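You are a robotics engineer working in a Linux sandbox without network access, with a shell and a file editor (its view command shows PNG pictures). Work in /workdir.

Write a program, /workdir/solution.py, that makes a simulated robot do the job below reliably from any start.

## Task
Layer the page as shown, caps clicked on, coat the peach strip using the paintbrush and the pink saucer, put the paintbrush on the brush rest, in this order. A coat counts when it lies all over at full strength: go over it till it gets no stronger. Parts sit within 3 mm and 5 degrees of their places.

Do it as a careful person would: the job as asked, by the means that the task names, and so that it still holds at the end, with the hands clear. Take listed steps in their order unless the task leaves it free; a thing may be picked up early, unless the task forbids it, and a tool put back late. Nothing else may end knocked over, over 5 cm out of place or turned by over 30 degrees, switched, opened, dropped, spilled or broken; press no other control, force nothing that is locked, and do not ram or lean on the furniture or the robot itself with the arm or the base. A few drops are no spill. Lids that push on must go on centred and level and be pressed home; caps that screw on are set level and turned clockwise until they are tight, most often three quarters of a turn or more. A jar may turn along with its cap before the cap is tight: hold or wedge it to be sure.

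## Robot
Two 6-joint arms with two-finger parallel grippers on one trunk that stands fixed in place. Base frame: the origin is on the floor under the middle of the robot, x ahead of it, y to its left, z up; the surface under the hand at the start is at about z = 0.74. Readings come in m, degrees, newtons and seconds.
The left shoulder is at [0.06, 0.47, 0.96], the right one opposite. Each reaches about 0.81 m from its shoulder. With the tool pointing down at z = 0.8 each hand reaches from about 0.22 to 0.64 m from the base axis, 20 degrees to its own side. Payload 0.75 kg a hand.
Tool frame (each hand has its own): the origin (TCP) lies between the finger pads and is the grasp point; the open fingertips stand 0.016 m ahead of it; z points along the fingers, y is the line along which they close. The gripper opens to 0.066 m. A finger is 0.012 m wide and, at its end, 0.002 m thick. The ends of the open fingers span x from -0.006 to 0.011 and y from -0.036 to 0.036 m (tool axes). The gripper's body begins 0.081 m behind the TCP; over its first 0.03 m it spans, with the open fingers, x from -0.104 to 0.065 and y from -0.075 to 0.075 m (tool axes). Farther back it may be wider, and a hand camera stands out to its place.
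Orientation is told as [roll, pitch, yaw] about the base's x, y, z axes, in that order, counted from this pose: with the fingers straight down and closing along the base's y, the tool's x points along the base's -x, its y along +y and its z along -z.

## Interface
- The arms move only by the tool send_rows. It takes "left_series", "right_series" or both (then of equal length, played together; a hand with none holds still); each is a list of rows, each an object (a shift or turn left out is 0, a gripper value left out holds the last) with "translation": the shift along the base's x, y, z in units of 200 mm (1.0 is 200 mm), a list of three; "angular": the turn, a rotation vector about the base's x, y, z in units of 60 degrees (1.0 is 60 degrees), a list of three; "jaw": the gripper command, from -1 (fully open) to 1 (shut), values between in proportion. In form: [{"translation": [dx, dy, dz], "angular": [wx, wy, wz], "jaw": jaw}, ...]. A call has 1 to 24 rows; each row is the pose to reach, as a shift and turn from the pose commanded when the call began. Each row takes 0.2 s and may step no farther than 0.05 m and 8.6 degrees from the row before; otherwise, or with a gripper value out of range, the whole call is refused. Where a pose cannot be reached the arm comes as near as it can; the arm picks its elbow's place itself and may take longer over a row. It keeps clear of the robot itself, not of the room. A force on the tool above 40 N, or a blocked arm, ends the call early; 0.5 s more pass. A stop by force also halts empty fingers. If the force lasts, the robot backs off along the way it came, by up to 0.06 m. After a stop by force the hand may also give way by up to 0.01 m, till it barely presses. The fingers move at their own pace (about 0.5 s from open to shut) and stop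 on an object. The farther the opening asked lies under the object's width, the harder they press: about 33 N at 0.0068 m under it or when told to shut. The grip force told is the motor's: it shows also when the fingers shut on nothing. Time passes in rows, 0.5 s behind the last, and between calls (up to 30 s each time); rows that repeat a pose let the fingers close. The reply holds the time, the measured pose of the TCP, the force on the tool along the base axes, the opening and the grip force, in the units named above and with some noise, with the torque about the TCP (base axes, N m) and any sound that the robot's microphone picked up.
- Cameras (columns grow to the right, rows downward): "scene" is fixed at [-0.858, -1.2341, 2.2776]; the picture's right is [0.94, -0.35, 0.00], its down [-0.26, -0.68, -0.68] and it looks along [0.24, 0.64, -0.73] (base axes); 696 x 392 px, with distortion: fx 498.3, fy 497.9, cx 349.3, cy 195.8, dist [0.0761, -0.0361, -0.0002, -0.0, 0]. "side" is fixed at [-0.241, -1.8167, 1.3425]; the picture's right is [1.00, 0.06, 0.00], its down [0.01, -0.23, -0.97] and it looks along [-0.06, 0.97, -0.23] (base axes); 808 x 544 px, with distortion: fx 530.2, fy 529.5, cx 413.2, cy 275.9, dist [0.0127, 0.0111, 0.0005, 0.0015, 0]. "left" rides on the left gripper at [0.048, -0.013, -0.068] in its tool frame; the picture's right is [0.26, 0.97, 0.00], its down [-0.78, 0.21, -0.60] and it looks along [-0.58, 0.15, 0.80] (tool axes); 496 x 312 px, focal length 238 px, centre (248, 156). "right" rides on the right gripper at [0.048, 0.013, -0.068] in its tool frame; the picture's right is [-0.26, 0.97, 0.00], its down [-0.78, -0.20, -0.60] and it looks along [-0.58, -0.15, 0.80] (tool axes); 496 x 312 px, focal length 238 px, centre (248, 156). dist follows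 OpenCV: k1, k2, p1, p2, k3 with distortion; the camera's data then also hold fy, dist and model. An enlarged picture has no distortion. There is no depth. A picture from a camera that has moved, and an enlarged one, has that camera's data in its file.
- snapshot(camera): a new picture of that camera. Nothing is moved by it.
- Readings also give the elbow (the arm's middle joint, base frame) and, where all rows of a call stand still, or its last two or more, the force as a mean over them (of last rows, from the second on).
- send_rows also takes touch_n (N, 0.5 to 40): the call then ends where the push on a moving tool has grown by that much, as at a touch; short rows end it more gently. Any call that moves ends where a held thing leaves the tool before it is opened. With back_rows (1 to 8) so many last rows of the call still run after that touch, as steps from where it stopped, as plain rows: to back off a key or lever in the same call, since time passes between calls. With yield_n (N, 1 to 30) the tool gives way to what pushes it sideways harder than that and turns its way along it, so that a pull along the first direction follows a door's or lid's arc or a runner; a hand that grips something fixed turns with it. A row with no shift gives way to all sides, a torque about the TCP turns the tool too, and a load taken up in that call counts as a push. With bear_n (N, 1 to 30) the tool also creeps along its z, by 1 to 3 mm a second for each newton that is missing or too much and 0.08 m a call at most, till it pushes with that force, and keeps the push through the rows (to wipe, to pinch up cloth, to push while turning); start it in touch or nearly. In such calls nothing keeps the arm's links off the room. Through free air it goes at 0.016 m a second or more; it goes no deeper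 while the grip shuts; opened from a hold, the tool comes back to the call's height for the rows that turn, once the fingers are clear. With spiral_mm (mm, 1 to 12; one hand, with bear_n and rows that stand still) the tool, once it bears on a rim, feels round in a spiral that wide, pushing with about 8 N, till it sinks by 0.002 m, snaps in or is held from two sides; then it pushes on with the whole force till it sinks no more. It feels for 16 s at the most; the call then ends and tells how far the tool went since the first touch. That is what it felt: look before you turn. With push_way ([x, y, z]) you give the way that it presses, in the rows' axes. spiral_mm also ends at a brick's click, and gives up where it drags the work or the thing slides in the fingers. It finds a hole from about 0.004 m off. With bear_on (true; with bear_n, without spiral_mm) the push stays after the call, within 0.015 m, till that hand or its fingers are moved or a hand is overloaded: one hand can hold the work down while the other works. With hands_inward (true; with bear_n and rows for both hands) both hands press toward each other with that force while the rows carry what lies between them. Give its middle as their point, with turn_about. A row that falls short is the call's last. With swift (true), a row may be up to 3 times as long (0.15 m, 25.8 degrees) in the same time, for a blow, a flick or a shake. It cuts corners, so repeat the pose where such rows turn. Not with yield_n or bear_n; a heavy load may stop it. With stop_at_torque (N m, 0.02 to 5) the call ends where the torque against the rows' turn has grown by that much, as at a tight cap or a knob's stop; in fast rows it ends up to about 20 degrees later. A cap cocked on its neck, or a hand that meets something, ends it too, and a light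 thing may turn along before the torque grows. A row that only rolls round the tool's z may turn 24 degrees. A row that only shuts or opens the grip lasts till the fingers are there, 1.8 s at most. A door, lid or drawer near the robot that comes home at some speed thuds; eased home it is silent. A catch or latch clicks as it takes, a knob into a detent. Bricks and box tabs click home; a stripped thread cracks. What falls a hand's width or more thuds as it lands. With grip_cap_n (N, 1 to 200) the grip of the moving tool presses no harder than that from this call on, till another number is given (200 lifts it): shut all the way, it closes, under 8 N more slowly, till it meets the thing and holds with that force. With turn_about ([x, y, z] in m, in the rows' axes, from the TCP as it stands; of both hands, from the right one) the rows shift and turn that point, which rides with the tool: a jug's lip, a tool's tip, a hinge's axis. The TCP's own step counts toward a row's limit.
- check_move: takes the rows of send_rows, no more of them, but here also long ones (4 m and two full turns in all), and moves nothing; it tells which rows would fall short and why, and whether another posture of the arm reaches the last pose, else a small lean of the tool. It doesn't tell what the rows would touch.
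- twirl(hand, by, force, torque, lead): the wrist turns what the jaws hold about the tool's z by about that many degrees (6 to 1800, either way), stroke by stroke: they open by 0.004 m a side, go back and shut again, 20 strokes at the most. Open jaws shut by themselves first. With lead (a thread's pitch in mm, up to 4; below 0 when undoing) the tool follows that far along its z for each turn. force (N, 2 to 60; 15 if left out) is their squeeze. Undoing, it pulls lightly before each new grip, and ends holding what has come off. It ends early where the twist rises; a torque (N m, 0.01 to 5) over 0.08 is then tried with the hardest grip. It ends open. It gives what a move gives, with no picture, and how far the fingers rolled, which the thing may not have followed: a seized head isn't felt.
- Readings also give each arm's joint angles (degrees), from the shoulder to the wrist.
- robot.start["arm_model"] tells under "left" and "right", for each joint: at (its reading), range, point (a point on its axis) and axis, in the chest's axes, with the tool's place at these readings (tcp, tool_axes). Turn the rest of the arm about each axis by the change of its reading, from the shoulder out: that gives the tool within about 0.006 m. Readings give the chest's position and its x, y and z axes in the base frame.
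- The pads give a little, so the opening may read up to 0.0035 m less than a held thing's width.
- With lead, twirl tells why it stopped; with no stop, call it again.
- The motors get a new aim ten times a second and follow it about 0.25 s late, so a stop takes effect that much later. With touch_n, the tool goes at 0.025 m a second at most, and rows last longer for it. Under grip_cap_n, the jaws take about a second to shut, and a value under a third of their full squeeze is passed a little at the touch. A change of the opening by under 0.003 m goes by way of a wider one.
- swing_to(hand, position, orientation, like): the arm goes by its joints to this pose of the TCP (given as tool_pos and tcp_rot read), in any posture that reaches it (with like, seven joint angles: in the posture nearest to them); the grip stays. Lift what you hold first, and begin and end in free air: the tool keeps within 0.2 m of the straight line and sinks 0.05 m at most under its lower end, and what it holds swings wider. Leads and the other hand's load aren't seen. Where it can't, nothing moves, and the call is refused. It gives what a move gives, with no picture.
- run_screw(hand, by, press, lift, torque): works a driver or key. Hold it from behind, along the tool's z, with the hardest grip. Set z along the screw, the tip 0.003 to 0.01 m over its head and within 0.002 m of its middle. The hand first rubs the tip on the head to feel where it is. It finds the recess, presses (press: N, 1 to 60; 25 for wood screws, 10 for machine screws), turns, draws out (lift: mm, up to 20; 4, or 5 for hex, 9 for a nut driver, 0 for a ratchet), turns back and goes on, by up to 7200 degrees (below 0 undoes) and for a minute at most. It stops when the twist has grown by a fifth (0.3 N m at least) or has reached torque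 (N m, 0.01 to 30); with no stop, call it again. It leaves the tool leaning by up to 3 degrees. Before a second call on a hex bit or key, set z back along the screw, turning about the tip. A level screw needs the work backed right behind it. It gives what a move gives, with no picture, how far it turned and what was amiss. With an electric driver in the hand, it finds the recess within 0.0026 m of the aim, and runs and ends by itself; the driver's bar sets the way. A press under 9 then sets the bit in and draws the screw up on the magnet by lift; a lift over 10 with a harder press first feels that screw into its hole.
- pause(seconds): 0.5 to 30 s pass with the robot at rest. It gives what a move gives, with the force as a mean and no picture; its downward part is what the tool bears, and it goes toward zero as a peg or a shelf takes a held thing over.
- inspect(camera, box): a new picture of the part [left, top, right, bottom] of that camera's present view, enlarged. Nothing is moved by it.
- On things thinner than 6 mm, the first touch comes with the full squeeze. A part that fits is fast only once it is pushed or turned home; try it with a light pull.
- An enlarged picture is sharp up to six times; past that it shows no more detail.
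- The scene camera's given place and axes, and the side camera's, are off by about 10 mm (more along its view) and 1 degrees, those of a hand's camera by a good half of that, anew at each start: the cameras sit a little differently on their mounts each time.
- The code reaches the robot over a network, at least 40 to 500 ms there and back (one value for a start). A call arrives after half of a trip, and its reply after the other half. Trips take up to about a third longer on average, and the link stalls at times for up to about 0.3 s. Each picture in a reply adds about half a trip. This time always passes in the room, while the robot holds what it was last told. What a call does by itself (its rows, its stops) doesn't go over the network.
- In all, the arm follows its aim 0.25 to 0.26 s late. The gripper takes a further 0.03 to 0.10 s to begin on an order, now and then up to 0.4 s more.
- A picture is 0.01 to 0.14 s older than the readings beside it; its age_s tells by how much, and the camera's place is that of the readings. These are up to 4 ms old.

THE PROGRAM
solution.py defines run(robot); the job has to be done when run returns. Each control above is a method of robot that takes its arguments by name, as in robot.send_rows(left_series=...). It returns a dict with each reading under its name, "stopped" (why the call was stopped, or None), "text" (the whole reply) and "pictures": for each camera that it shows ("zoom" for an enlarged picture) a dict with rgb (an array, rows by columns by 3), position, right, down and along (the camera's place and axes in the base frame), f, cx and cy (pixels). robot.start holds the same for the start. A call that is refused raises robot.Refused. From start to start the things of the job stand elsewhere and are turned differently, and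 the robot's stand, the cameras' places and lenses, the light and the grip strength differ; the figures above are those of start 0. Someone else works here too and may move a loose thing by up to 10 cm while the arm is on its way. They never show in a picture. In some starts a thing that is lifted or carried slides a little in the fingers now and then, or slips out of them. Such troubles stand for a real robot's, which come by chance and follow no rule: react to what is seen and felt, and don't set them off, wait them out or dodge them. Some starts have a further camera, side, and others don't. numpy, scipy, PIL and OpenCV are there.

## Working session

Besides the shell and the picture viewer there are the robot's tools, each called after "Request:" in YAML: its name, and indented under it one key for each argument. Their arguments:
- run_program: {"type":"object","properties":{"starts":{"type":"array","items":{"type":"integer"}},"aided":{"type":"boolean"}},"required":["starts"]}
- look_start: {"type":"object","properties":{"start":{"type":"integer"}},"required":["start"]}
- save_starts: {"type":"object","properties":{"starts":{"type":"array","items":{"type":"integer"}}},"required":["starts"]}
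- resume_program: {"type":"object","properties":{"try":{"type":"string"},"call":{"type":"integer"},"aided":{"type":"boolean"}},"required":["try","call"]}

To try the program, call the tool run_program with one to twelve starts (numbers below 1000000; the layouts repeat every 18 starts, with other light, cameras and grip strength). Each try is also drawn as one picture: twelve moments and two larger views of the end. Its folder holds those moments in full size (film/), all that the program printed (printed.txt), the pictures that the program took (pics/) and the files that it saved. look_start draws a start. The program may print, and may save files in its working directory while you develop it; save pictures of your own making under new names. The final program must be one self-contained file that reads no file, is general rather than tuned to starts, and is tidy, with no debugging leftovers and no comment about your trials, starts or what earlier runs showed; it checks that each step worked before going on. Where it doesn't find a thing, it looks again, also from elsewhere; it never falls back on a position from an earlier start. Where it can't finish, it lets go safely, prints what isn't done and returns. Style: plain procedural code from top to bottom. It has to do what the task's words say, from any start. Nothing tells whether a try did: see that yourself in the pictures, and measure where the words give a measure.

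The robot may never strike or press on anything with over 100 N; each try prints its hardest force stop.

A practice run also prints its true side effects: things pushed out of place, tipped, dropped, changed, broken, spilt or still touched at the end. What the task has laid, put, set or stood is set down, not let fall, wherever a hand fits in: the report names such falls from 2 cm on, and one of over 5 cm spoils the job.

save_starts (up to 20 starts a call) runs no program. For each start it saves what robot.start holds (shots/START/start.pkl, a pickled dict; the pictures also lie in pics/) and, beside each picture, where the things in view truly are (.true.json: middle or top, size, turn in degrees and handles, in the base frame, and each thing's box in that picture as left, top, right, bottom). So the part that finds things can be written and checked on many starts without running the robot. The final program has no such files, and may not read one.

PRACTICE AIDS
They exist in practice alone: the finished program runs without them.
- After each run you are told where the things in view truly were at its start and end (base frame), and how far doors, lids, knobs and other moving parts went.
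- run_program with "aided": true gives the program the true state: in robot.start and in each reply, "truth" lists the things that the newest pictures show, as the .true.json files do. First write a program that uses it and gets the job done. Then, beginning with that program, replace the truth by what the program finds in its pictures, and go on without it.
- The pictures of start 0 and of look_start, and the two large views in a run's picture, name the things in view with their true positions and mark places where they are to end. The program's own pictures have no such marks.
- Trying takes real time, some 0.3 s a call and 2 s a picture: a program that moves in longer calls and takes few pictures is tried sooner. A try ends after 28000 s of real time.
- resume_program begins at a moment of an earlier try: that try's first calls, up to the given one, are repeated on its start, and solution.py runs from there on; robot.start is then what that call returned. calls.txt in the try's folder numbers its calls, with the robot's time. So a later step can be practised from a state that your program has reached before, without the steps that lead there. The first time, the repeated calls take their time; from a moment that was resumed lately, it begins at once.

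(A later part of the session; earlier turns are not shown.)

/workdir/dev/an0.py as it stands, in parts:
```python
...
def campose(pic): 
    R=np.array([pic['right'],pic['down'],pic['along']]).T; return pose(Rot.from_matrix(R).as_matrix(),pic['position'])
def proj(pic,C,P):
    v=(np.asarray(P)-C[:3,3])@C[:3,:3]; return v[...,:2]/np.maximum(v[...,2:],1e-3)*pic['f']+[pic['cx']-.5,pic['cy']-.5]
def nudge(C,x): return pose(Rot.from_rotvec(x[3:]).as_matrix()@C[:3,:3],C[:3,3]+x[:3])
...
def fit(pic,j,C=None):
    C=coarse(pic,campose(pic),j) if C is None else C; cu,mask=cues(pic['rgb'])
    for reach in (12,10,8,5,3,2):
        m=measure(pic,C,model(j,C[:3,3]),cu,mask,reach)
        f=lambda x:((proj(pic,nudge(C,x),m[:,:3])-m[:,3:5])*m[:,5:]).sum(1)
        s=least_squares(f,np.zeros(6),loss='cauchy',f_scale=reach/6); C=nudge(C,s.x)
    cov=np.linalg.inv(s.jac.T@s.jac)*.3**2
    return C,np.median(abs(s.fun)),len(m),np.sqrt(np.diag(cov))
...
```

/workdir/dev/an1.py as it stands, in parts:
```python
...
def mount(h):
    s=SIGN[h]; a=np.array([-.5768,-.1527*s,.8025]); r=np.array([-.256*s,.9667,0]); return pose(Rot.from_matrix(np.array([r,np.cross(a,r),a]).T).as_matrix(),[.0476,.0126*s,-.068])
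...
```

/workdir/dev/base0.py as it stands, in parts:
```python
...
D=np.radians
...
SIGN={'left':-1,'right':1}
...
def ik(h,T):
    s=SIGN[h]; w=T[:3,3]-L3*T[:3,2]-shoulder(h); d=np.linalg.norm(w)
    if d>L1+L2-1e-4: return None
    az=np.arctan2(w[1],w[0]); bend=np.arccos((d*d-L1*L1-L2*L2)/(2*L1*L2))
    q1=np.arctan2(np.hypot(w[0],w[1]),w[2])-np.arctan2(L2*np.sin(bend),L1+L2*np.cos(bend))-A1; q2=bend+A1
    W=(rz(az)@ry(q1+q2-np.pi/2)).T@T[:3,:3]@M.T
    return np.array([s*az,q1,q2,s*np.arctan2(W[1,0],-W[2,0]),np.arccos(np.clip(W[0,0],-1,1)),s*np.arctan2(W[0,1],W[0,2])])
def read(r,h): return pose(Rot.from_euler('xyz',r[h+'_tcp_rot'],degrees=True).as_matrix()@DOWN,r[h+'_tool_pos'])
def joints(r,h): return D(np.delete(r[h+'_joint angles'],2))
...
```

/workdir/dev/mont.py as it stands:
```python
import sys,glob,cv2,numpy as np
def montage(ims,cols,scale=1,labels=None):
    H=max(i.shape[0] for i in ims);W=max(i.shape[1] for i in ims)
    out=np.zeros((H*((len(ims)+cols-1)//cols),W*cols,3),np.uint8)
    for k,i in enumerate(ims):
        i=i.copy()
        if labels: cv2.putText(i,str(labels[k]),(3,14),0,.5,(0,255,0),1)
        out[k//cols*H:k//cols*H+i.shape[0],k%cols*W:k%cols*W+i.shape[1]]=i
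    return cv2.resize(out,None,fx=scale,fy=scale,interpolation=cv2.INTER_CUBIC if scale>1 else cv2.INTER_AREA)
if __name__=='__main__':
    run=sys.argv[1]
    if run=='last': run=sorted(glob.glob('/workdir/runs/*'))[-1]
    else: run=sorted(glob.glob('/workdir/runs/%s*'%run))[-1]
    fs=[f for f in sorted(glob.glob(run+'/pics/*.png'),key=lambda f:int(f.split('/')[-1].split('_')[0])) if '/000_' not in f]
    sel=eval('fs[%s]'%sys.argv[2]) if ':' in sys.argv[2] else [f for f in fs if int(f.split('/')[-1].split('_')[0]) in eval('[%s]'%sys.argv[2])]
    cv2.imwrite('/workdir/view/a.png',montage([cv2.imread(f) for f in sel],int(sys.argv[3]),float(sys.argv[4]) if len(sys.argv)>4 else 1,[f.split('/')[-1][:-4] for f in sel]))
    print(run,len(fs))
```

View /workdir/view/a.png

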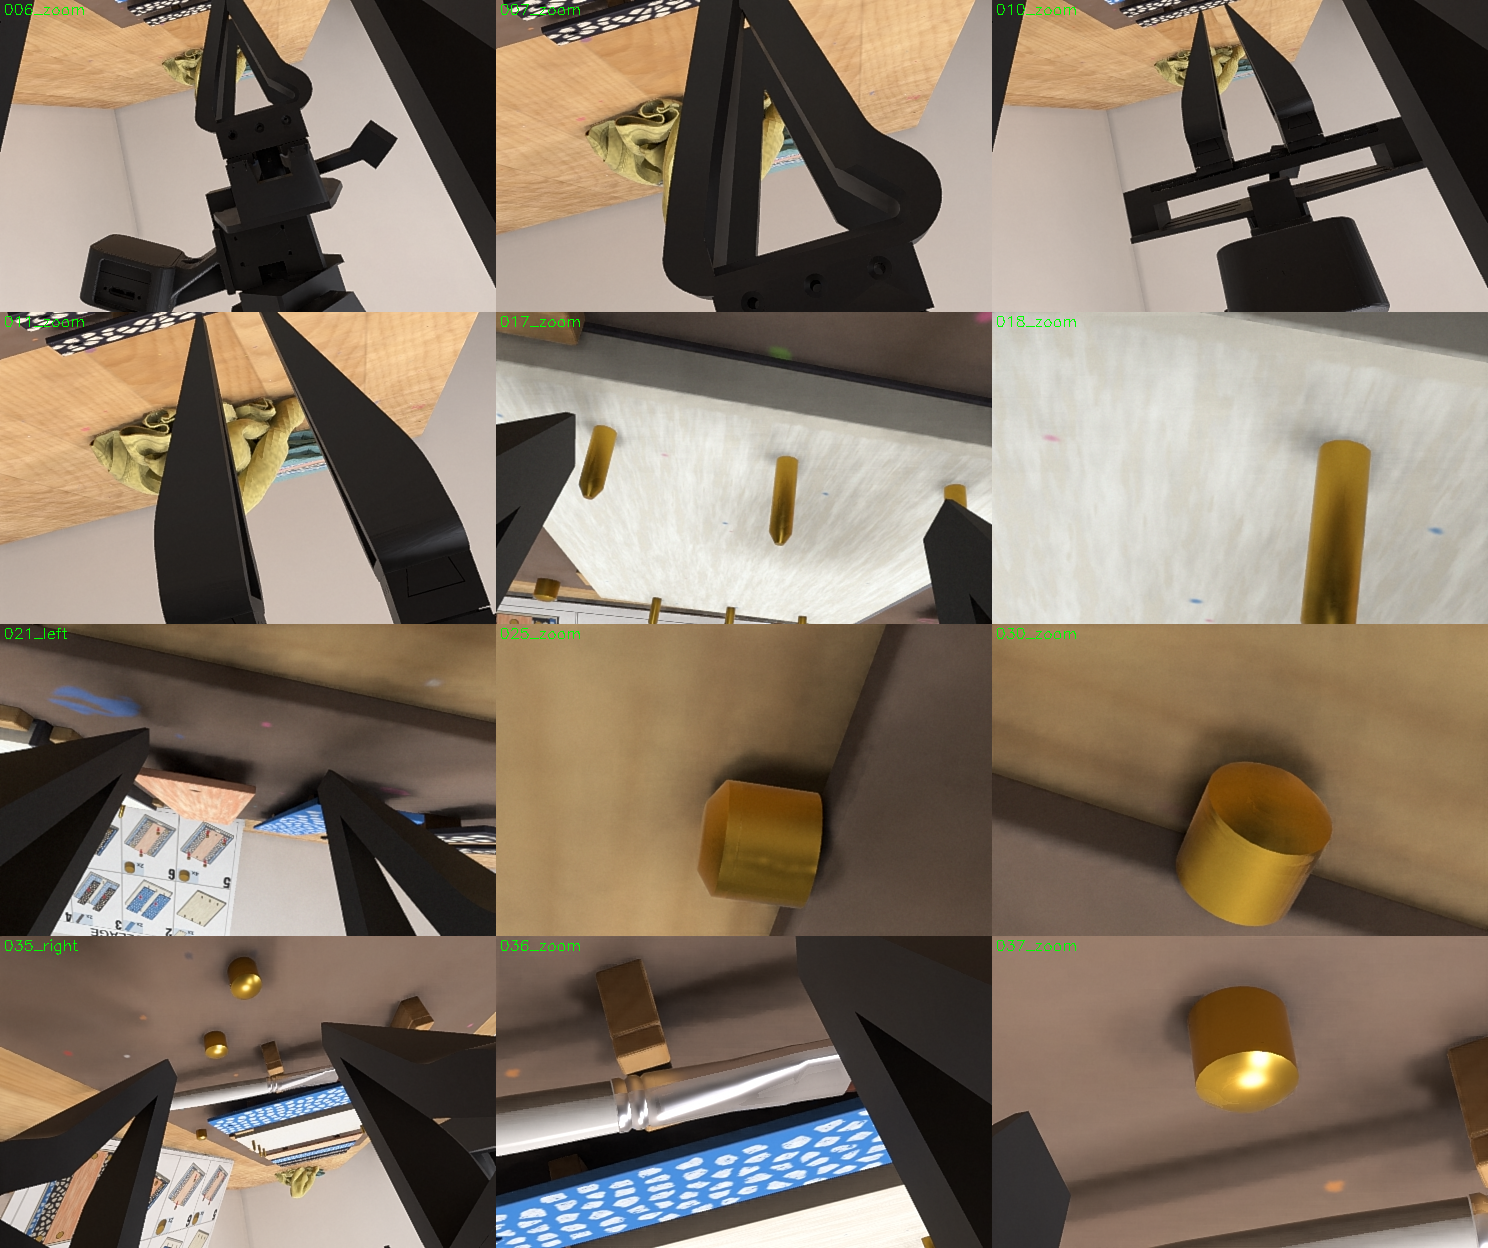

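```bash
cd /workdir && python3 dev/mont.py 002 0:9 3 && cp view/a.png view/b.png && python3 dev/mont.py 007 0:12 3; cat dev/e3.py
```

```text
/workdir/runs/002_start0 9
/workdir/runs/007_start0 84
def run(robot):
    init(robot)
    h='left'
    swing('right',tool([.30,-.3,1.0]))
    T0=tool([.39,.05,.86],yaw=0,pitch=0)
    swing(h,T0)
    for w in (.066,.045,.025,.008):
        jaw(h,w); snap(h,tag='fingers')
        for s in (-1,1):
            T=read(G.r,h); zoom(h,T[:3,3]+T[:3,:3]@[.003,s*w/2,.014],w=100,tag='tip',off=(-8,-10))
    jaw(h,.066)
    swing(h,tool([.37,.05,.85],yaw=0,pitch=0))
    q0=ik(h,G.cmd[h])
    for j,amp in ((0,.8),(1,1.6),(2,1.2),(3,1.5),(4,1.5),(5,2.5)):
        for k in (1,.5,0,-.25,-.5,-1,-.5,0,.25,.5,1,0):
            q=q0.copy(); q[j]+=D(amp*k)
            rows(h,[fk(h,q)]*3); snap(h,tag='step%d'%j)
    save()
```

View /workdir/view/b.png

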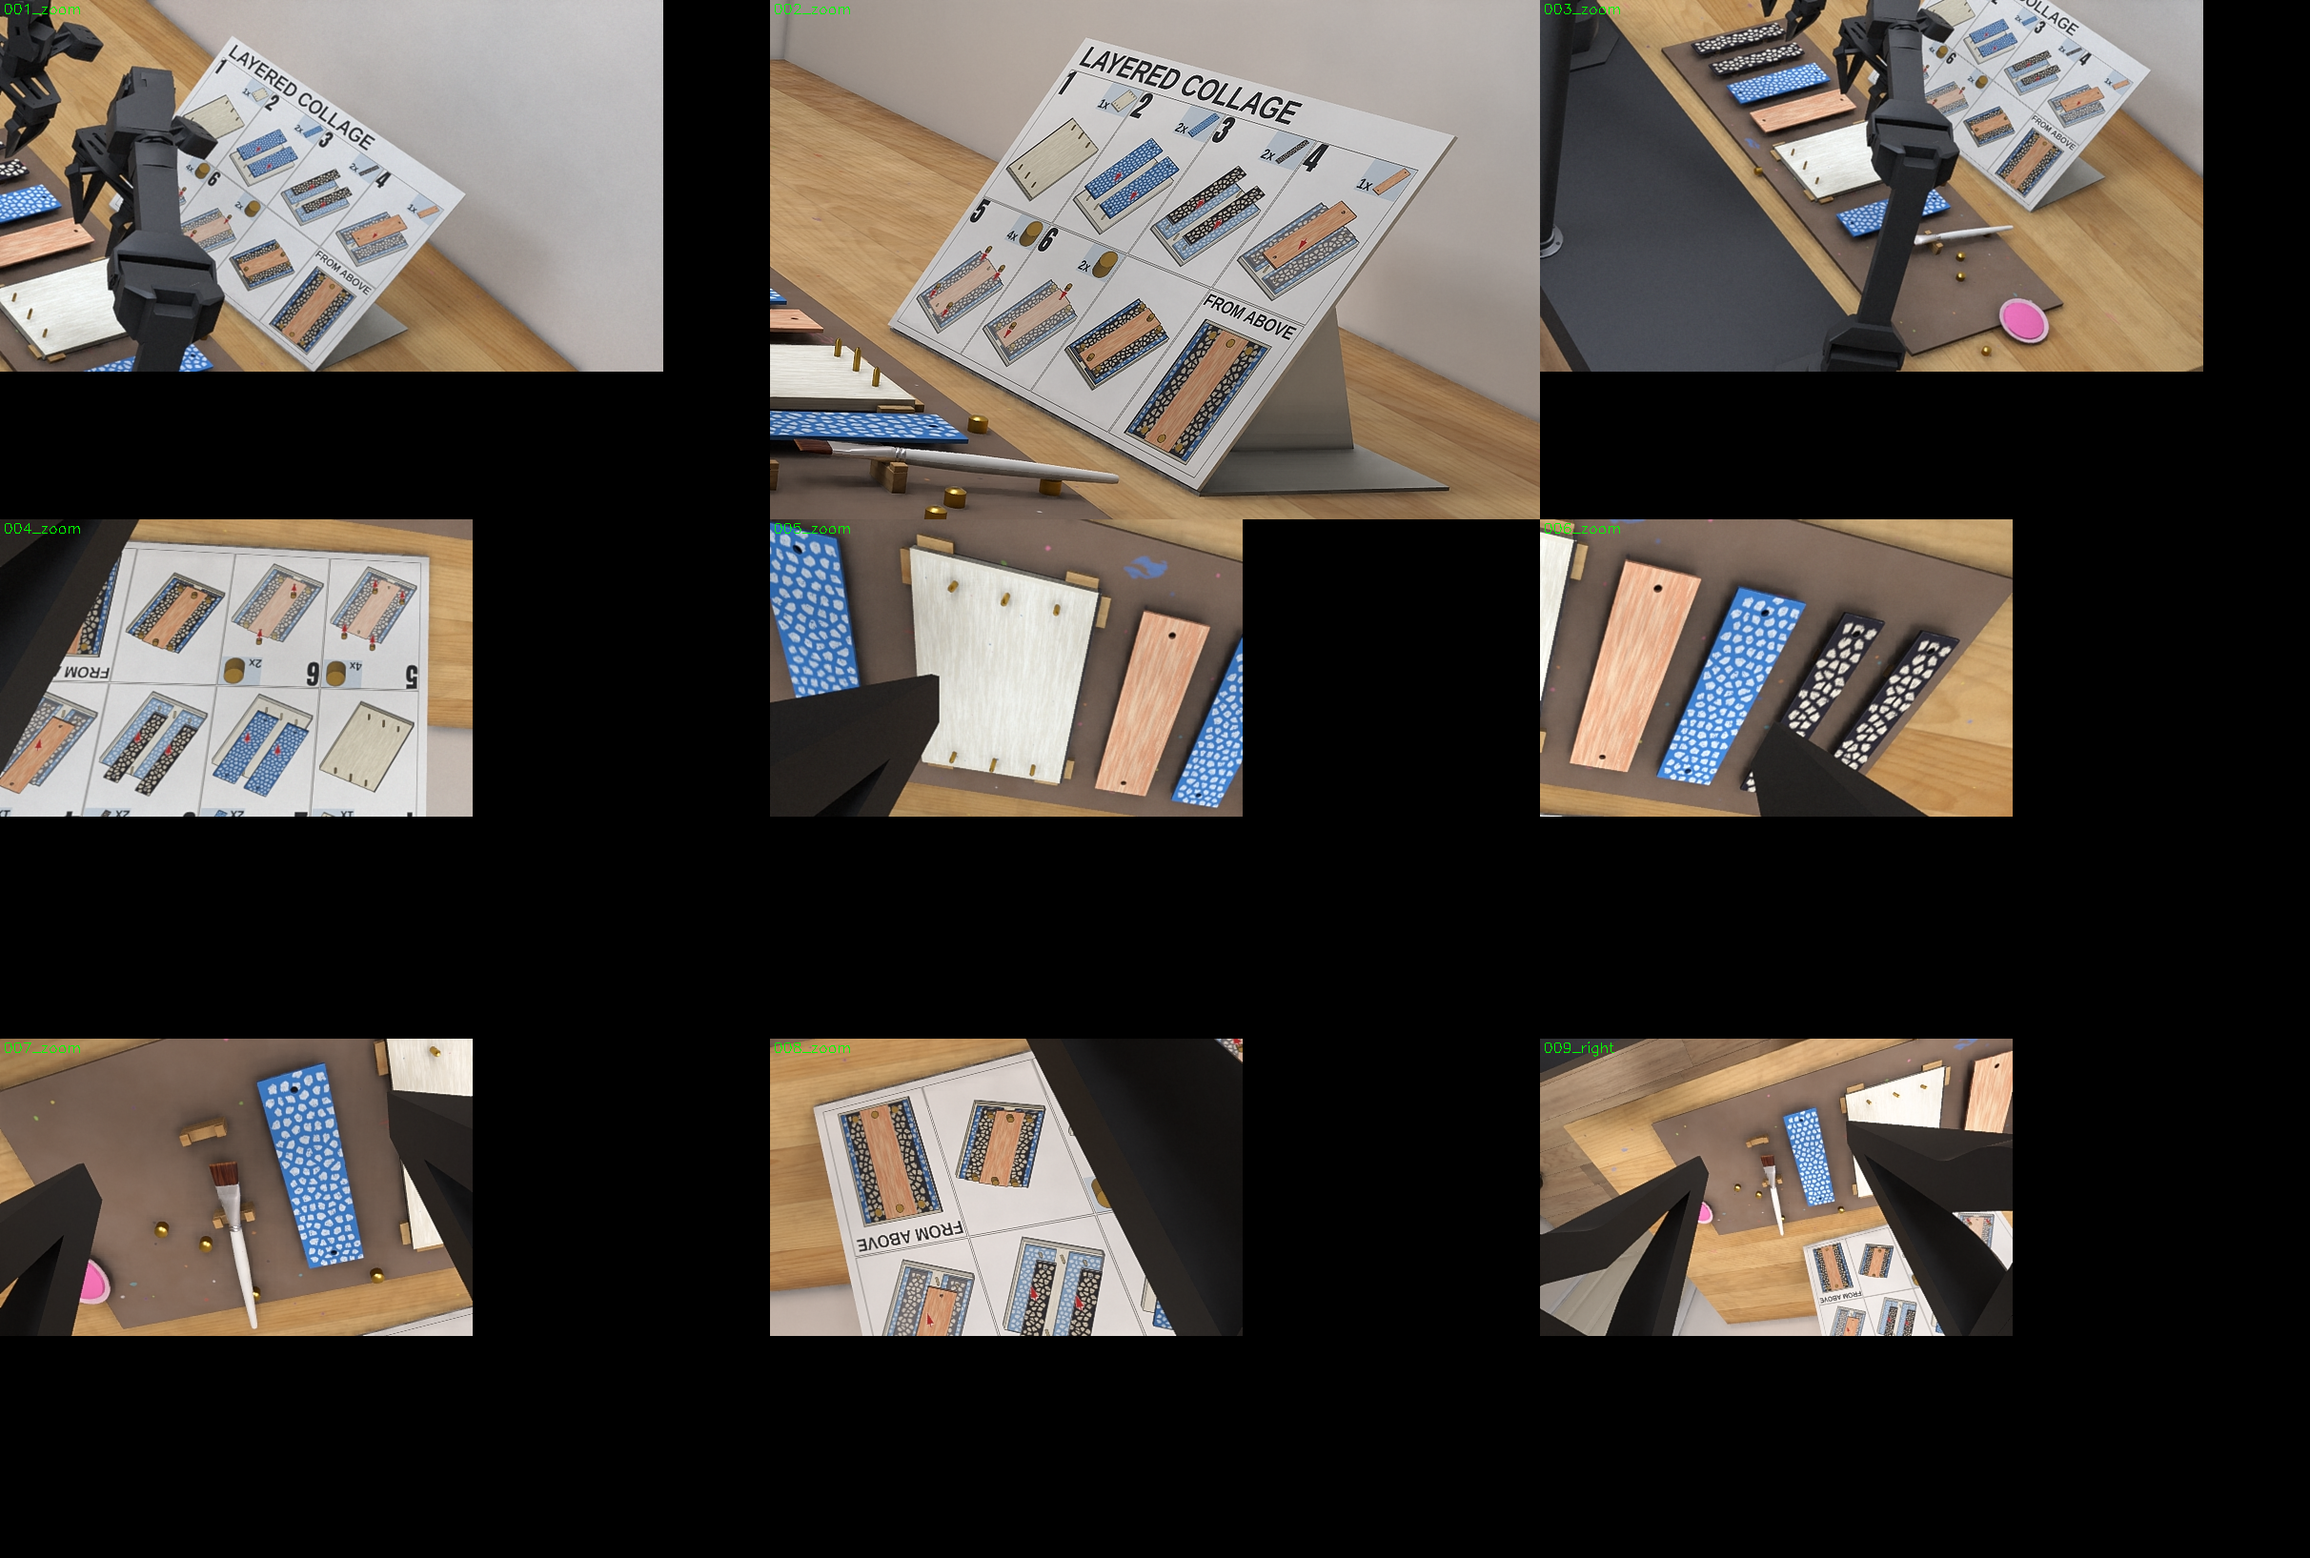

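View /workdir/view/a.png

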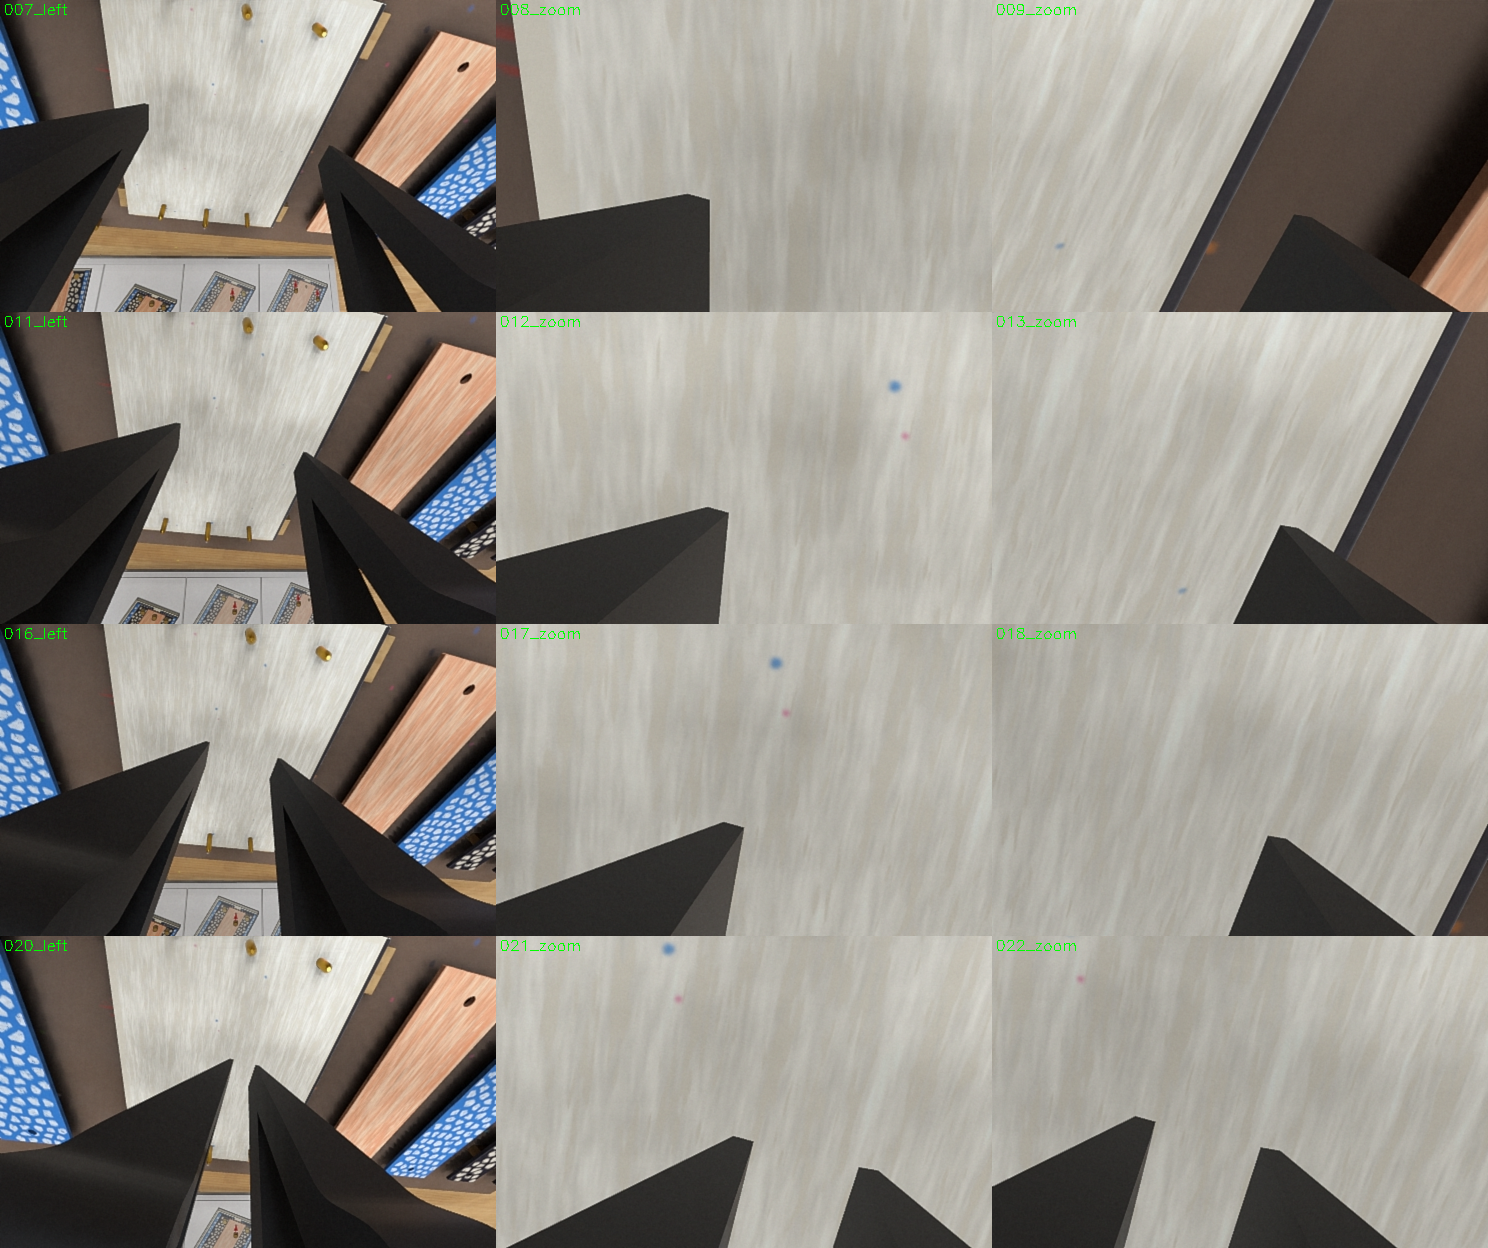

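```bash
cd /workdir/dev && cat > an8.py <<'E'
from an0 import *
from an1 import mount
import glob
def outline(pic,C,P,step=3):
    d=(P-C[:3,3])@C[:3,2]; idx=np.flatnonzero(d>.01); u=proj(pic,C,P[idx]); ring=cv2.convexHull(u.astype(np.float32),returnPoints=False)[:,0]; out=[]
    for a,b in zip(ring,np.roll(ring,-1)):
        e=u[b]-u[a]; L=np.linalg.norm(e); n=int(min(L/step,300))
        for t in (np.arange(n)+.5)/max(n,1):
            if min(t,1-t)*L<1.5: continue
            tt=t*d[idx[a]]/(t*d[idx[a]]+(1-t)*d[idx[b]])
            out.append((idx[a],idx[b],tt,*(u[a]+t*e),e[1]/L,-e[0]/L))
    o=np.array(out); H,W=pic['rgb'].shape[:2]
    return o[(o[:,3]>4)&(o[:,3]<W-5)&(o[:,4]>4)&(o[:,4]<H-5)]
def search(cue,o,reach,thr=8):
    s=np.arange(-reach,reach+.1,.5); S=o[:,None,3:5]+s[None,:,None]*o[:,None,5:7]
    g=-np.gradient(map_coordinates(cue,[S[...,1],S[...,0]],order=1,mode='nearest'),.5,axis=1)
    k=g.argmax(1); i=np.arange(len(k)); ok=(k>0)&(k<len(s)-1)&(g[i,k]>thr); i,k=i[ok],k[ok]
    d=s[k]+.25*(g[i,k-1]-g[i,k+1])/(g[i,k-1]-2*g[i,k]+g[i,k+1]-1e-9)
    o=o[i].copy(); o[:,3:5]+=d[:,None]*o[:,5:7]; return o
Z1=-.012
def finger(m,w,s):
    xa,xb,t0,xa1,xb1,t1,t2,zb,t3,y0,y1=m
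    V=np.array([[xa,y0,.016],[xa,y0+t0,.016],[xb,y0,zb],[xb,y0+t3,zb],[xa1,y1,Z1],[xa1,t1,Z1],[xb1,y1,Z1],[xb1,t2,Z1]])
    V[:,1]=(V[:,1]+w/2)*s; return V
if __name__=='__main__':
    pics=[]
    for run in ('007',):
        for e in pickle.load(open(glob.glob('../runs/%s*/log.pkl'%run)[0],'rb')):
            if e.get('tag') in('fingers','tip'):
                pics.append((0,'left',list(e['r']['pictures'].values())[0],e['state']['left_gripper_width'])); 
    print([p[3] for p in pics])
    m=np.array([-.004,.004,.002,-.008,.012,.008,.008,.016,.002,0,0]); m0=m.copy()
    x=np.array([.0025,.0013,.0101,*D([-.59,-.21,-.18])])
    cam=lambda x,h:nudge(mount(h),x)
    for reach in (14,14,10,8,5,4,3,2):
        ms=[]
        for _,h,pic,w in pics:
            cue=-gaussian_filter(np.minimum(pic['rgb'].max(2),130).astype(np.float32),.7); z=pic['f']/238
            if reach>8 and z>1.5: continue
            for s in (-1,1):
                o=outline(pic,cam(x,h),finger(m,w,s)); o=o[(o[:,0]<4)|(o[:,1]<4)]
                if len(o): ms.append((h,pic,w,s,search(cue,o,reach*z**.7)))
        def f(p):
            out=[]
            for h,pic,w,s,o in ms:
                V=finger(p[6:],w,s); P=V[o[:,0].astype(int)]*(1-o[:,2:3])+V[o[:,1].astype(int)]*o[:,2:3]
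                out.append(((proj(pic,cam(p[:6],h),P)-o[:,3:5])*o[:,5:7]).sum(1)/(pic['f']/238)**.5)
            return np.r_[np.concatenate(out),(p[6:]-m0)/.004,(p[:6]-[.0025,.0013,.0101,*D([-.59,-.21,-.18])])/[.002,.002,.004,.003,.003,.003]]
        r=least_squares(f,np.r_[x,m],loss='cauchy',f_scale=reach/5,x_scale=.001); x,m=r.x[:6],r.x[6:]
        print(reach,len(r.fun),np.median(abs(r.fun)).round(3),(x[:3]*1e3).round(1),np.degrees(x[3:]).round(2),(m*1e3).round(2))
    ims=[]
    for _,h,pic,w in pics:
        im=pic['rgb'][...,::-1].copy()
        for s in (-1,1):
            for o in outline(pic,cam(x,h),finger(m,w,s),5): cv2.circle(im,tuple(np.int32(o[3:5]+.5)),1,(0,255,0),-1)
        ims.append(im)
    cv2.imwrite('../view/a.png',montage(ims[:3]+ims[9:],3))
E
python3 an8.py
```

```text
[0.066, 0.066, 0.066, 0.045, 0.045, 0.045, 0.025, 0.025, 0.025, 0.008, 0.008, 0.008]
14 281 0.316 [ 2.2  2.8 11.5] [-0.5  -0.22  0.55] [ -2.67   7.04   2.   -12.14  12.82   8.    15.8   19.45   2.42   0.39   2.82]
14 532 0.195 [1.7 2.1 9.2] [-0.5  -0.22 -0.12] [ -2.22   7.56   2.   -11.7   13.54   8.    13.79  15.84   1.55   0.23   2.74]
10 476 0.173 [1.7 2.1 9.4] [-0.53 -0.22 -0.11] [ -2.2    7.7    2.   -11.75  13.5    8.    13.66  15.88   1.26   0.21   2.76]
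8 1427 0.165 [1.6 2.4 9.8] [-0.44 -0.22  0.01] [ -1.69   7.94   2.   -11.91  13.4    8.    14.08  16.03   1.56  -0.07   2.77]
5 1463 0.163 [1.6 2.4 9.8] [-0.43 -0.22  0.02] [ -1.62   7.96   2.   -11.92  13.4    8.    14.09  16.02   1.56  -0.07   2.79]
4 1467 0.159 [1.6 2.4 9.8] [-0.43 -0.22  0.02] [ -1.6    7.98   2.   -11.9   13.42   8.    14.08  16.02   1.56  -0.07   2.78]
3 1466 0.155 [1.7 2.4 9.8] [-0.42 -0.22  0.02] [ -1.54   8.05   2.   -11.83  13.48   8.    14.08  16.01   1.57  -0.07   2.78]
2 1463 0.148 [2.  2.5 9.8] [-0.41 -0.21  0.03] [ -1.16   8.42   2.   -11.44  13.86   8.    14.06  16.     1.57  -0.07   2.77]
```

View /workdir/view/a.png

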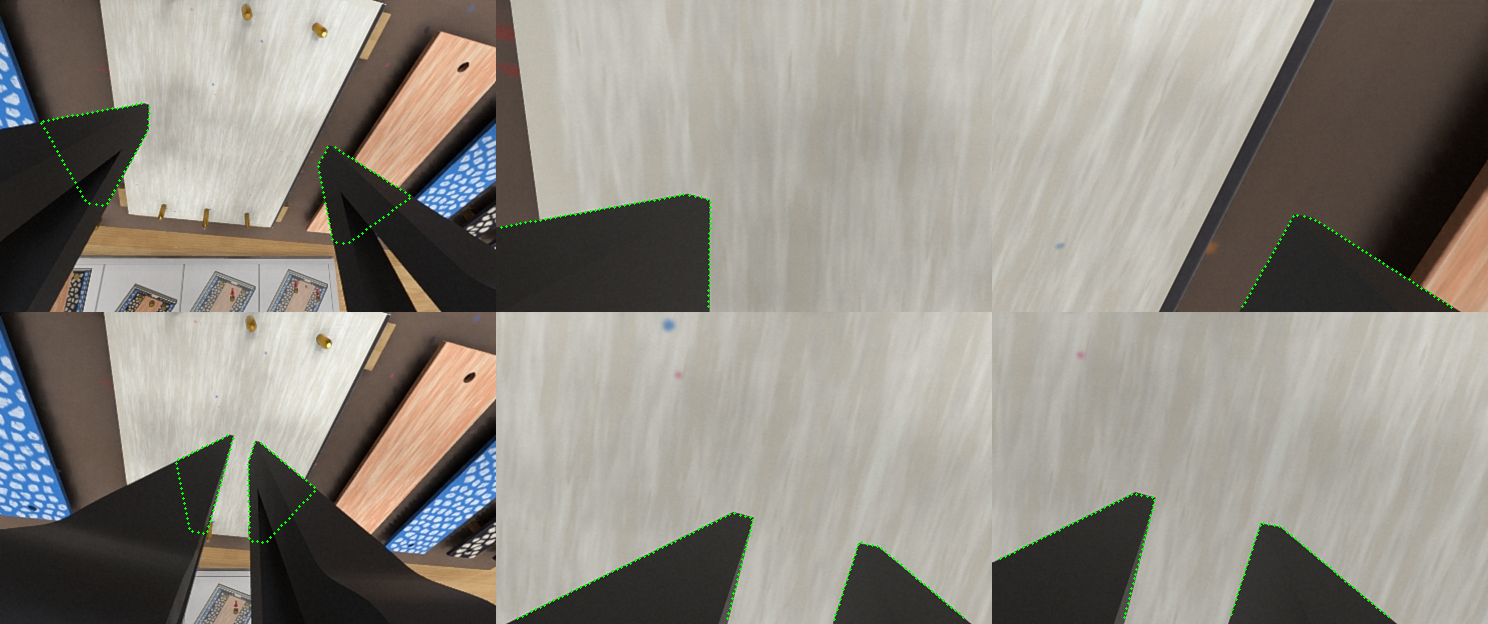

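```bash
cd /workdir/dev && cat > an9.py <<'E'
from an0 import *
import glob,json
for d in sorted(glob.glob('../shots/*'),key=lambda s:int(s.split('/')[-1])):
    s=pickle.load(open(d+'/start.pkl','rb')); o=[]
    for h in ('left','right'):
        p=s['pictures'][h]; m=np.linalg.inv(read(s,h))@campose(p); o+=[(m[:3,3]*1e3).round(1),m[:3,2].round(3),p['f'],p['rgb'].shape[:2],[k for k in p if k not in('rgb','position','right','down','along','f','cx','cy','age_s')]]
    print(d.split('/')[-1],*o,s['chest position'])
E
python3 an9.py | cut -c1-220 | head -30
```

```text
0 [ 47.5 -12.6 -67.8] [-0.576  0.153  0.803] 238.0 (312, 496) [] [ 47.7  12.8 -68.5] [-0.576 -0.152  0.803] 238.0 (312, 496) [] [-0.0, 0.0002, 0.9599]
1 [ 47.7 -12.8 -67.9] [-0.577  0.154  0.802] 238.0 (312, 496) [] [ 47.3  13.1 -68.3] [-0.577 -0.153  0.802] 238.0 (312, 496) [] [0.0, -0.0001, 0.96]
2 [ 47.3 -12.7 -67.7] [-0.578  0.15   0.802] 238.0 (312, 496) [] [ 47.3  13.1 -68.2] [-0.577 -0.155  0.802] 238.0 (312, 496) [] [-0.0001, -0.0, 0.9601]
3 [ 47.3 -12.7 -67.5] [-0.575  0.152  0.804] 238.0 (312, 496) [] [ 47.9  12.9 -68.4] [-0.576 -0.153  0.803] 238.0 (312, 496) [] [0.0001, 0.0, 0.96]
4 [ 47.4 -12.6 -67.5] [-0.576  0.155  0.803] 238.0 (312, 496) [] [ 47.9  12.4 -68.1] [-0.576 -0.152  0.803] 238.0 (312, 496) [] [0.0, 0.0001, 0.96]
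5 [ 47.6 -12.5 -67.4] [-0.577  0.153  0.802] 238.0 (312, 496) [] [ 47.5  12.1 -68.4] [-0.577 -0.152  0.802] 238.0 (312, 496) [] [0.0002, -0.0001, 0.96]
6 [ 47.4 -12.8 -67.7] [-0.577  0.152  0.803] 238.0 (312, 496) [] [ 47.4  12.4 -68. ] [-0.576 -0.155  0.803] 238.0 (312, 496) [] [-0.0, 0.0001, 0.9599]
7 [ 47.8 -12.8 -67.9] [-0.578  0.153  0.801] 238.0 (312, 496) [] [ 47.4  13.  -68. ] [-0.579 -0.152  0.801] 238.0 (312, 496) [] [-0.0001, 0.0001, 0.96]
8 [ 47.4 -12.6 -67.7] [-0.577  0.152  0.802] 238.0 (312, 496) [] [ 47.8  12.  -68.2] [-0.577 -0.153  0.802] 238.0 (312, 496) [] [0.0001, 0.0001, 0.9599]
9 [ 47.6 -12.4 -67.5] [-0.576  0.154  0.803] 238.0 (312, 496) [] [ 48.3  12.8 -67. ] [-0.577 -0.152  0.803] 238.0 (312, 496) [] [0.0, -0.0001, 0.9601]
10 [ 47.5 -12.6 -67.5] [-0.578  0.151  0.802] 238.0 (312, 496) [] [ 48.   12.6 -68.3] [-0.576 -0.154  0.802] 238.0 (312, 496) [] [-0.0, 0.0001, 0.9602]
11 [ 47.7 -12.3 -67.8] [-0.578  0.153  0.802] 238.0 (312, 496) [] [ 48.1  12.3 -68.1] [-0.577 -0.154  0.802] 238.0 (312, 496) [] [0.0001, 0.0, 0.9601]
12 [ 47.5 -13.  -67.5] [-0.575  0.153  0.804] 238.0 (312, 496) [] [ 47.4  13.1 -68.4] [-0.575 -0.152  0.804] 238.0 (312, 496) [] [0.0, -0.0, 0.9602]
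13 [ 47.6 -12.8 -67.5] [-0.577  0.154  0.802] 238.0 (312, 496) [] [ 47.1  12.7 -68.2] [-0.576 -0.152  0.803] 238.0 (312, 496) [] [-0.0001, -0.0001, 0.96]
14 [ 47.6 -12.4 -67.4] [-0.577  0.153  0.803] 238.0 (312, 496) [] [ 47.5  12.2 -68.5] [-0.577 -0.152  0.803] 238.0 (312, 496) [] [-0.0002, -0.0001, 0.9599]
15 [ 47.3 -12.8 -67.7] [-0.578  0.153  0.802] 238.0 (312, 496) [] [ 47.8  12.9 -68. ] [-0.578 -0.152  0.802] 238.0 (312, 496) [] [-0.0, 0.0001, 0.9599]
16 [ 47.6 -12.6 -67.6] [-0.575  0.153  0.804] 238.0 (312, 496) [] [ 47.6  12.2 -68. ] [-0.576 -0.152  0.803] 238.0 (312, 496) [] [-0.0002, -0.0001, 0.9599]
17 [ 47.4 -12.5 -67.4] [-0.578  0.152  0.802] 238.0 (312, 496) [] [ 48.1  12.7 -68.2] [-0.577 -0.153  0.802] 238.0 (312, 496) [] [0.0001, -0.0, 0.96]
18 [ 47.4 -12.5 -67.2] [-0.578  0.153  0.802] 238.0 (312, 496) [] [ 47.9  12.7 -68.2] [-0.577 -0.153  0.802] 238.0 (312, 496) [] [-0.0002, 0.0, 0.96]
19 [ 47.5 -12.3 -67.5] [-0.577  0.153  0.802] 238.0 (312, 496) [] [ 47.6  13.4 -68.5] [-0.577 -0.152  0.802] 238.0 (312, 496) [] [-0.0, -0.0, 0.9598]
20 [ 47.6 -12.6 -67.4] [-0.576  0.151  0.803] 238.0 (312, 496) [] [ 47.   12.8 -68.2] [-0.575 -0.154  0.803] 238.0 (312, 496) [] [0.0001, -0.0001, 0.9599]
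21 [ 47.6 -12.7 -67.9] [-0.578  0.153  0.802] 238.0 (312, 496) [] [ 47.6  12.9 -68.3] [-0.577 -0.152  0.802] 238.0 (312, 496) [] [0.0001, 0.0002, 0.9599]
22 [ 47.4 -12.3 -67.5] [-0.578  0.153  0.802] 238.0 (312, 496) [] [ 48.1  12.5 -68.3] [-0.579 -0.153  0.801] 238.0 (312, 496) [] [-0.0, -0.0002, 0.9601]
26 [ 47.4 -12.6 -67.6] [-0.578  0.151  0.802] 238.0 (312, 496) [] [ 47.9  12.3 -68.3] [-0.577 -0.154  0.802] 238.0 (312, 496) [] [0.0002, 0.0001, 0.96]
36 [ 47.6 -12.4 -67.6] [-0.578  0.154  0.801] 238.0 (312, 496) [] [ 47.7  12.7 -68. ] [-0.578 -0.152  0.802] 238.0 (312, 496) [] [0.0, 0.0001, 0.96]
1000 [ 47.4 -12.9 -67.5] [-0.576  0.153  0.803] 238.0 (312, 496) [] [ 47.6  12.9 -68.1] [-0.577 -0.153  0.802] 238.0 (312, 496) [] [-0.0, 0.0002, 0.9598]
54321 [ 47.6 -12.1 -67.6] [-0.579  0.151  0.801] 238.0 (312, 496) [] [ 47.6  12.2 -68.4] [-0.578 -0.154  0.801] 238.0 (312, 496) [] [0.0002, -0.0001, 0.96]
```

```bash
cd /workdir/dev && cat > an9.py <<'E'
from an0 import *
import glob,json
for h in SIGN:
    ms=[]; dq=[]; dp=[]
    for run in ('005','006','007'):
        for e in pickle.load(open(glob.glob('../runs/%s*/log.pkl'%run)[0],'rb')):
            if e['kind']=='pic' and e['cam']==h:
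                p=list(e['r']['pictures'].values())[0]
                if p['f']>240: continue
                m=np.linalg.inv(read(e['state'],h))@campose(p); ms.append(m); dq.append(np.degrees(ik(h,read(e['state'],h))-joints(e['state'],h)))
    ms=np.array(ms); print(h,len(ms),'\n',np.median(ms,0)[:3],'\n',ms.std(0)[:3], Rot.from_matrix(ms[:,:3,:3]).mean().as_rotvec(),np.mean(dq,0),np.std(dq,0))
E
python3 an9.py
```

```text
left 99 
 [[ 0.2563 -0.7764 -0.5757  0.0474]
 [ 0.9666  0.2049  0.1541 -0.0127]
 [-0.0017 -0.596   0.803  -0.0676]] 
 [[0.0006 0.0005 0.0007 0.0001]
 [0.0002 0.0006 0.0008 0.0002]
 [0.0008 0.0007 0.0005 0.0002]] [-0.5442 -0.4166  1.2645] [ 0.0053 -0.1126  0.1207 -0.0347 -0.0328  0.0642] [0.0302 0.0406 0.0556 0.0486 0.0635 0.0524]
right 23 
 [[-0.2559 -0.7757 -0.5768  0.0475]
 [ 0.9667 -0.2063 -0.1517  0.0129]
 [-0.0014 -0.5964  0.8027 -0.0681]] 
 [[0.0008 0.0011 0.0014 0.0004]
 [0.0002 0.0007 0.0011 0.0002]
 [0.0012 0.0013 0.001  0.0003]] [-0.449  -0.5814  1.7597] [ 0.0046 -0.1012  0.113  -0.0064 -0.043   0.0552] [0.0323 0.0496 0.0719 0.0617 0.073  0.0637]
```

```bash
cd /workdir/dev && cat > an10.py <<'E'
from an0 import *
import glob,json
rows_=[]; ims=[]
for d in sorted(glob.glob('../shots/*'),key=lambda s:int(s.split('/')[-1])):
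    s=pickle.load(open(d+'/start.pkl','rb')); tr={}
    for f in glob.glob(d+'/pics/*.true.json'):
        for t in json.load(open(f))['things']: tr[t['name']+str(t.get('centre'))]=t
    j=[t for t in tr.values() if t['name'].startswith('journal')][0]['centre']
    for h in SIGN:
        p=s['pictures'][h]
        try: C,res,n,sd=fit(p,j)
        except Exception as e: continue
        if res>.35 or n<200: continue
        rgb=p['rgb'].astype(float)
        def col(x0,x1,y0,y1,z):
            P=np.array([[j[0]+a,j[1]+b,z] for a in np.linspace(x0,x1,40) for b in np.linspace(y0,y1,20)]); u=np.int32(proj(p,C,P)+.5)
            u=u[(u>0).all(1)&(u<[495,311]).all(1)]; return rgb[u[:,1],u[:,0]]
        o={}
        for k,a in dict(page=(-.07,.07,-.06,.06,.761),peach=(-.07,.07,.115,.16,.765),board=(-.145,-.12,-.4,.4,.749),table=(-.19,-.16,-.3,.3,.74)).items():
            c=col(*a); c=c[c.max(1)>55]; o[k]=np.median(c,0) if len(c)>50 else np.zeros(3)
        c=np.r_[col(-.07,.07,-.175,-.125,.765),col(-.07,.07,.2,.25,.765)]; c=c[c.max(1)>70]; k=(c[:,2]-c[:,0])/c.sum(1); o['blue']=np.median(c[k>np.quantile(k,.7)],0)
        c=col(-.09,.09,.29,.32,.765); o['black']=np.median(c[c.sum(1)<np.quantile(c.sum(1),.25)],0) if len(c)>50 else np.zeros(3)
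        o['finger']=np.median(rgb[250:300,20:60].reshape(-1,3),0)
        print(d.split('/')[-1],h[0],' '.join('%s %d,%d,%d'%(k[:3],*v) for k,v in o.items()))
E
python3 an10.py 2>&1 | grep -v Warn | head -50
```

```text
0 l pag 255,255,255 pea 255,215,177 boa 145,122,107 tab 229,190,137 blu 88,141,208 bla 41,39,37 fin 39,40,43
0 r pag 254,254,249 pea 252,210,173 boa 149,121,104 tab 227,183,131 blu 85,135,197 bla 0,0,0 fin 159,148,136
1 l pag 255,255,245 pea 255,234,190 boa 148,121,95 tab 235,191,125 blu 113,158,204 bla 45,40,34 fin 53,47,39
1 r pag 239,240,231 pea 238,213,176 boa 136,112,92 tab 215,176,119 blu 102,138,183 bla 0,0,0 fin 140,132,115
2 l pag 251,243,238 pea 251,217,183 boa 137,108,91 tab 220,172,120 blu 100,140,196 bla 42,37,35 fin 43,41,40
2 r pag 254,235,212 pea 0,0,0 boa 134,100,80 tab 216,160,102 blu 100,134,178 bla 33,26,22 fin 163,142,120
3 l pag 242,237,226 pea 240,200,160 boa 137,112,92 tab 205,163,108 blu 68,123,174 bla 30,25,22 fin 46,41,36
4 l pag 254,254,254 pea 255,254,222 boa 166,137,114 tab 251,205,139 blu 94,158,209 bla 38,32,32 fin 31,29,26
4 r pag 255,254,236 pea 59,51,45 boa 154,123,97 tab 231,183,118 blu 123,163,205 bla 0,0,0 fin 167,152,127
5 l pag 255,255,255 pea 253,211,175 boa 137,121,106 tab 227,197,142 blu 89,146,213 bla 37,38,36 fin 48,47,45
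5 r pag 65,60,56 pea 254,236,196 boa 160,133,113 tab 251,209,146 blu 121,170,228 bla 0,0,0 fin 50,46,43
6 l pag 222,224,215 pea 221,196,160 boa 124,104,86 tab 203,169,116 blu 78,124,172 bla 37,33,30 fin 40,37,33
6 r pag 254,254,246 pea 254,230,183 boa 142,115,94 tab 224,179,118 blu 65,124,183 bla 0,0,0 fin 156,146,127
7 l pag 224,228,218 pea 225,199,163 boa 131,111,91 tab 201,169,116 blu 81,129,180 bla 36,34,31 fin 44,41,36
7 r pag 235,233,218 pea 235,201,160 boa 132,108,89 tab 193,154,102 blu 95,141,192 bla 41,37,33 fin 45,41,36
8 l pag 226,223,213 pea 225,190,152 boa 132,104,83 tab 204,160,107 blu 101,134,177 bla 35,30,27 fin 33,32,31
8 r pag 230,225,211 pea 228,185,146 boa 122,96,77 tab 193,151,100 blu 95,125,165 bla 0,0,0 fin 34,29,25
9 l pag 224,222,212 pea 222,184,146 boa 129,103,83 tab 195,157,104 blu 69,109,153 bla 39,35,31 fin 14,12,10
9 r pag 255,255,251 pea 75,60,50 boa 156,121,94 tab 234,185,120 blu 73,125,173 bla 0,0,0 fin 166,148,122
10 l pag 247,254,245 pea 243,207,165 boa 137,118,97 tab 225,193,134 blu 60,120,178 bla 24,22,19 fin 20,21,20
10 r pag 250,255,255 pea 253,230,192 boa 136,121,104 tab 211,184,130 blu 89,148,213 bla 0,0,0 fin 108,110,101
11 l pag 255,255,255 pea 255,255,230 boa 157,136,120 tab 252,218,158 blu 94,167,212 bla 43,41,42 fin 28,28,28
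11 r pag 247,243,235 pea 252,212,179 boa 126,103,91 tab 200,162,115 blu 74,130,195 bla 38,35,35 fin 160,152,139
12 l pag 254,254,254 pea 255,243,207 boa 154,127,111 tab 249,204,151 blu 101,154,219 bla 51,48,47 fin 50,45,42
12 r pag 255,255,249 pea 254,209,173 boa 129,107,94 tab 203,166,116 blu 96,139,200 bla 0,0,0 fin 158,152,140
13 l pag 197,198,195 pea 198,180,152 boa 111,91,77 tab 184,151,106 blu 86,124,167 bla 52,46,44 fin 14,13,12
13 r pag 232,237,239 pea 218,203,175 boa 145,124,107 tab 215,180,127 blu 123,166,218 bla 0,0,0 fin 44,41,39
14 l pag 255,253,236 pea 255,214,171 boa 145,114,94 tab 0,0,0 blu 91,146,206 bla 56,48,49 fin 31,29,28
14 r pag 216,209,196 pea 218,182,146 boa 117,94,77 tab 188,152,104 blu 86,118,160 bla 0,0,0 fin 33,29,26
15 l pag 255,254,250 pea 255,217,179 boa 155,128,111 tab 239,197,142 blu 80,134,200 bla 43,40,38 fin 47,43,39
15 r pag 253,254,253 pea 254,224,192 boa 135,116,103 tab 204,172,127 blu 99,150,221 bla 0,0,0 fin 60,58,53
16 l pag 255,255,253 pea 255,225,189 boa 141,116,100 tab 225,183,129 blu 141,180,232 bla 22,21,22 fin 24,22,22
16 r pag 245,247,250 pea 246,217,188 boa 134,114,101 tab 207,172,124 blu 90,139,205 bla 0,0,0 fin 41,39,39
17 l pag 243,237,219 pea 240,193,151 boa 137,109,88 tab 210,167,112 blu 104,142,189 bla 42,38,33 fin 141,134,114
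18 l pag 249,244,230 pea 243,191,153 boa 135,112,95 tab 216,174,122 blu 82,125,179 bla 35,32,29 fin 37,36,36
18 r pag 232,236,232 pea 233,200,165 boa 128,107,91 tab 197,163,115 blu 75,120,174 bla 0,0,0 fin 37,34,31
19 l pag 255,249,227 pea 255,211,162 boa 141,111,87 tab 230,179,117 blu 113,148,190 bla 39,34,29 fin 31,29,27
19 r pag 72,66,58 pea 247,234,185 boa 158,134,110 tab 247,205,139 blu 84,144,204 bla 0,0,0 fin 165,160,139
20 l pag 254,254,254 pea 255,253,224 boa 152,131,114 tab 245,211,152 blu 129,183,234 bla 51,51,52 fin 48,49,50
20 r pag 255,251,239 pea 0,0,0 boa 138,111,92 tab 222,174,118 blu 95,142,199 bla 36,32,29 fin 43,38,35
21 l pag 255,255,255 pea 255,226,187 boa 151,123,106 tab 219,175,122 blu 103,154,212 bla 35,31,28 fin 35,35,36
21 r pag 253,254,253 pea 251,224,189 boa 155,131,112 tab 226,185,129 blu 146,188,239 bla 0,0,0 fin 46,42,39
22 l pag 248,255,254 pea 248,227,191 boa 133,116,99 tab 208,178,123 blu 111,164,223 bla 61,60,61 fin 47,48,46
22 r pag 253,254,250 pea 254,237,201 boa 149,127,107 tab 230,194,133 blu 135,183,238 bla 0,0,0 fin 43,42,39
26 l pag 255,255,255 pea 255,237,191 boa 167,141,118 tab 255,221,155 blu 86,147,210 bla 46,43,41 fin 39,40,40
26 r pag 253,252,237 pea 254,221,179 boa 146,121,102 tab 220,180,126 blu 90,143,204 bla 0,0,0 fin 166,159,141
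36 l pag 236,228,209 pea 248,196,156 boa 139,113,94 tab 210,170,115 blu 88,130,183 bla 66,59,57 fin 15,14,12
36 r pag 246,240,224 pea 250,216,176 boa 136,108,89 tab 204,161,109 blu 106,144,196 bla 0,0,0 fin 39,35,31
1000 l pag 255,255,249 pea 255,221,179 boa 148,122,102 tab 235,191,133 blu 102,150,209 bla 75,68,64 fin 21,19,17
1000 r pag 60,56,50 pea 248,229,192 boa 147,123,102 tab 230,187,128 blu 94,149,207 bla 0,0,0 fin 175,165,146
```

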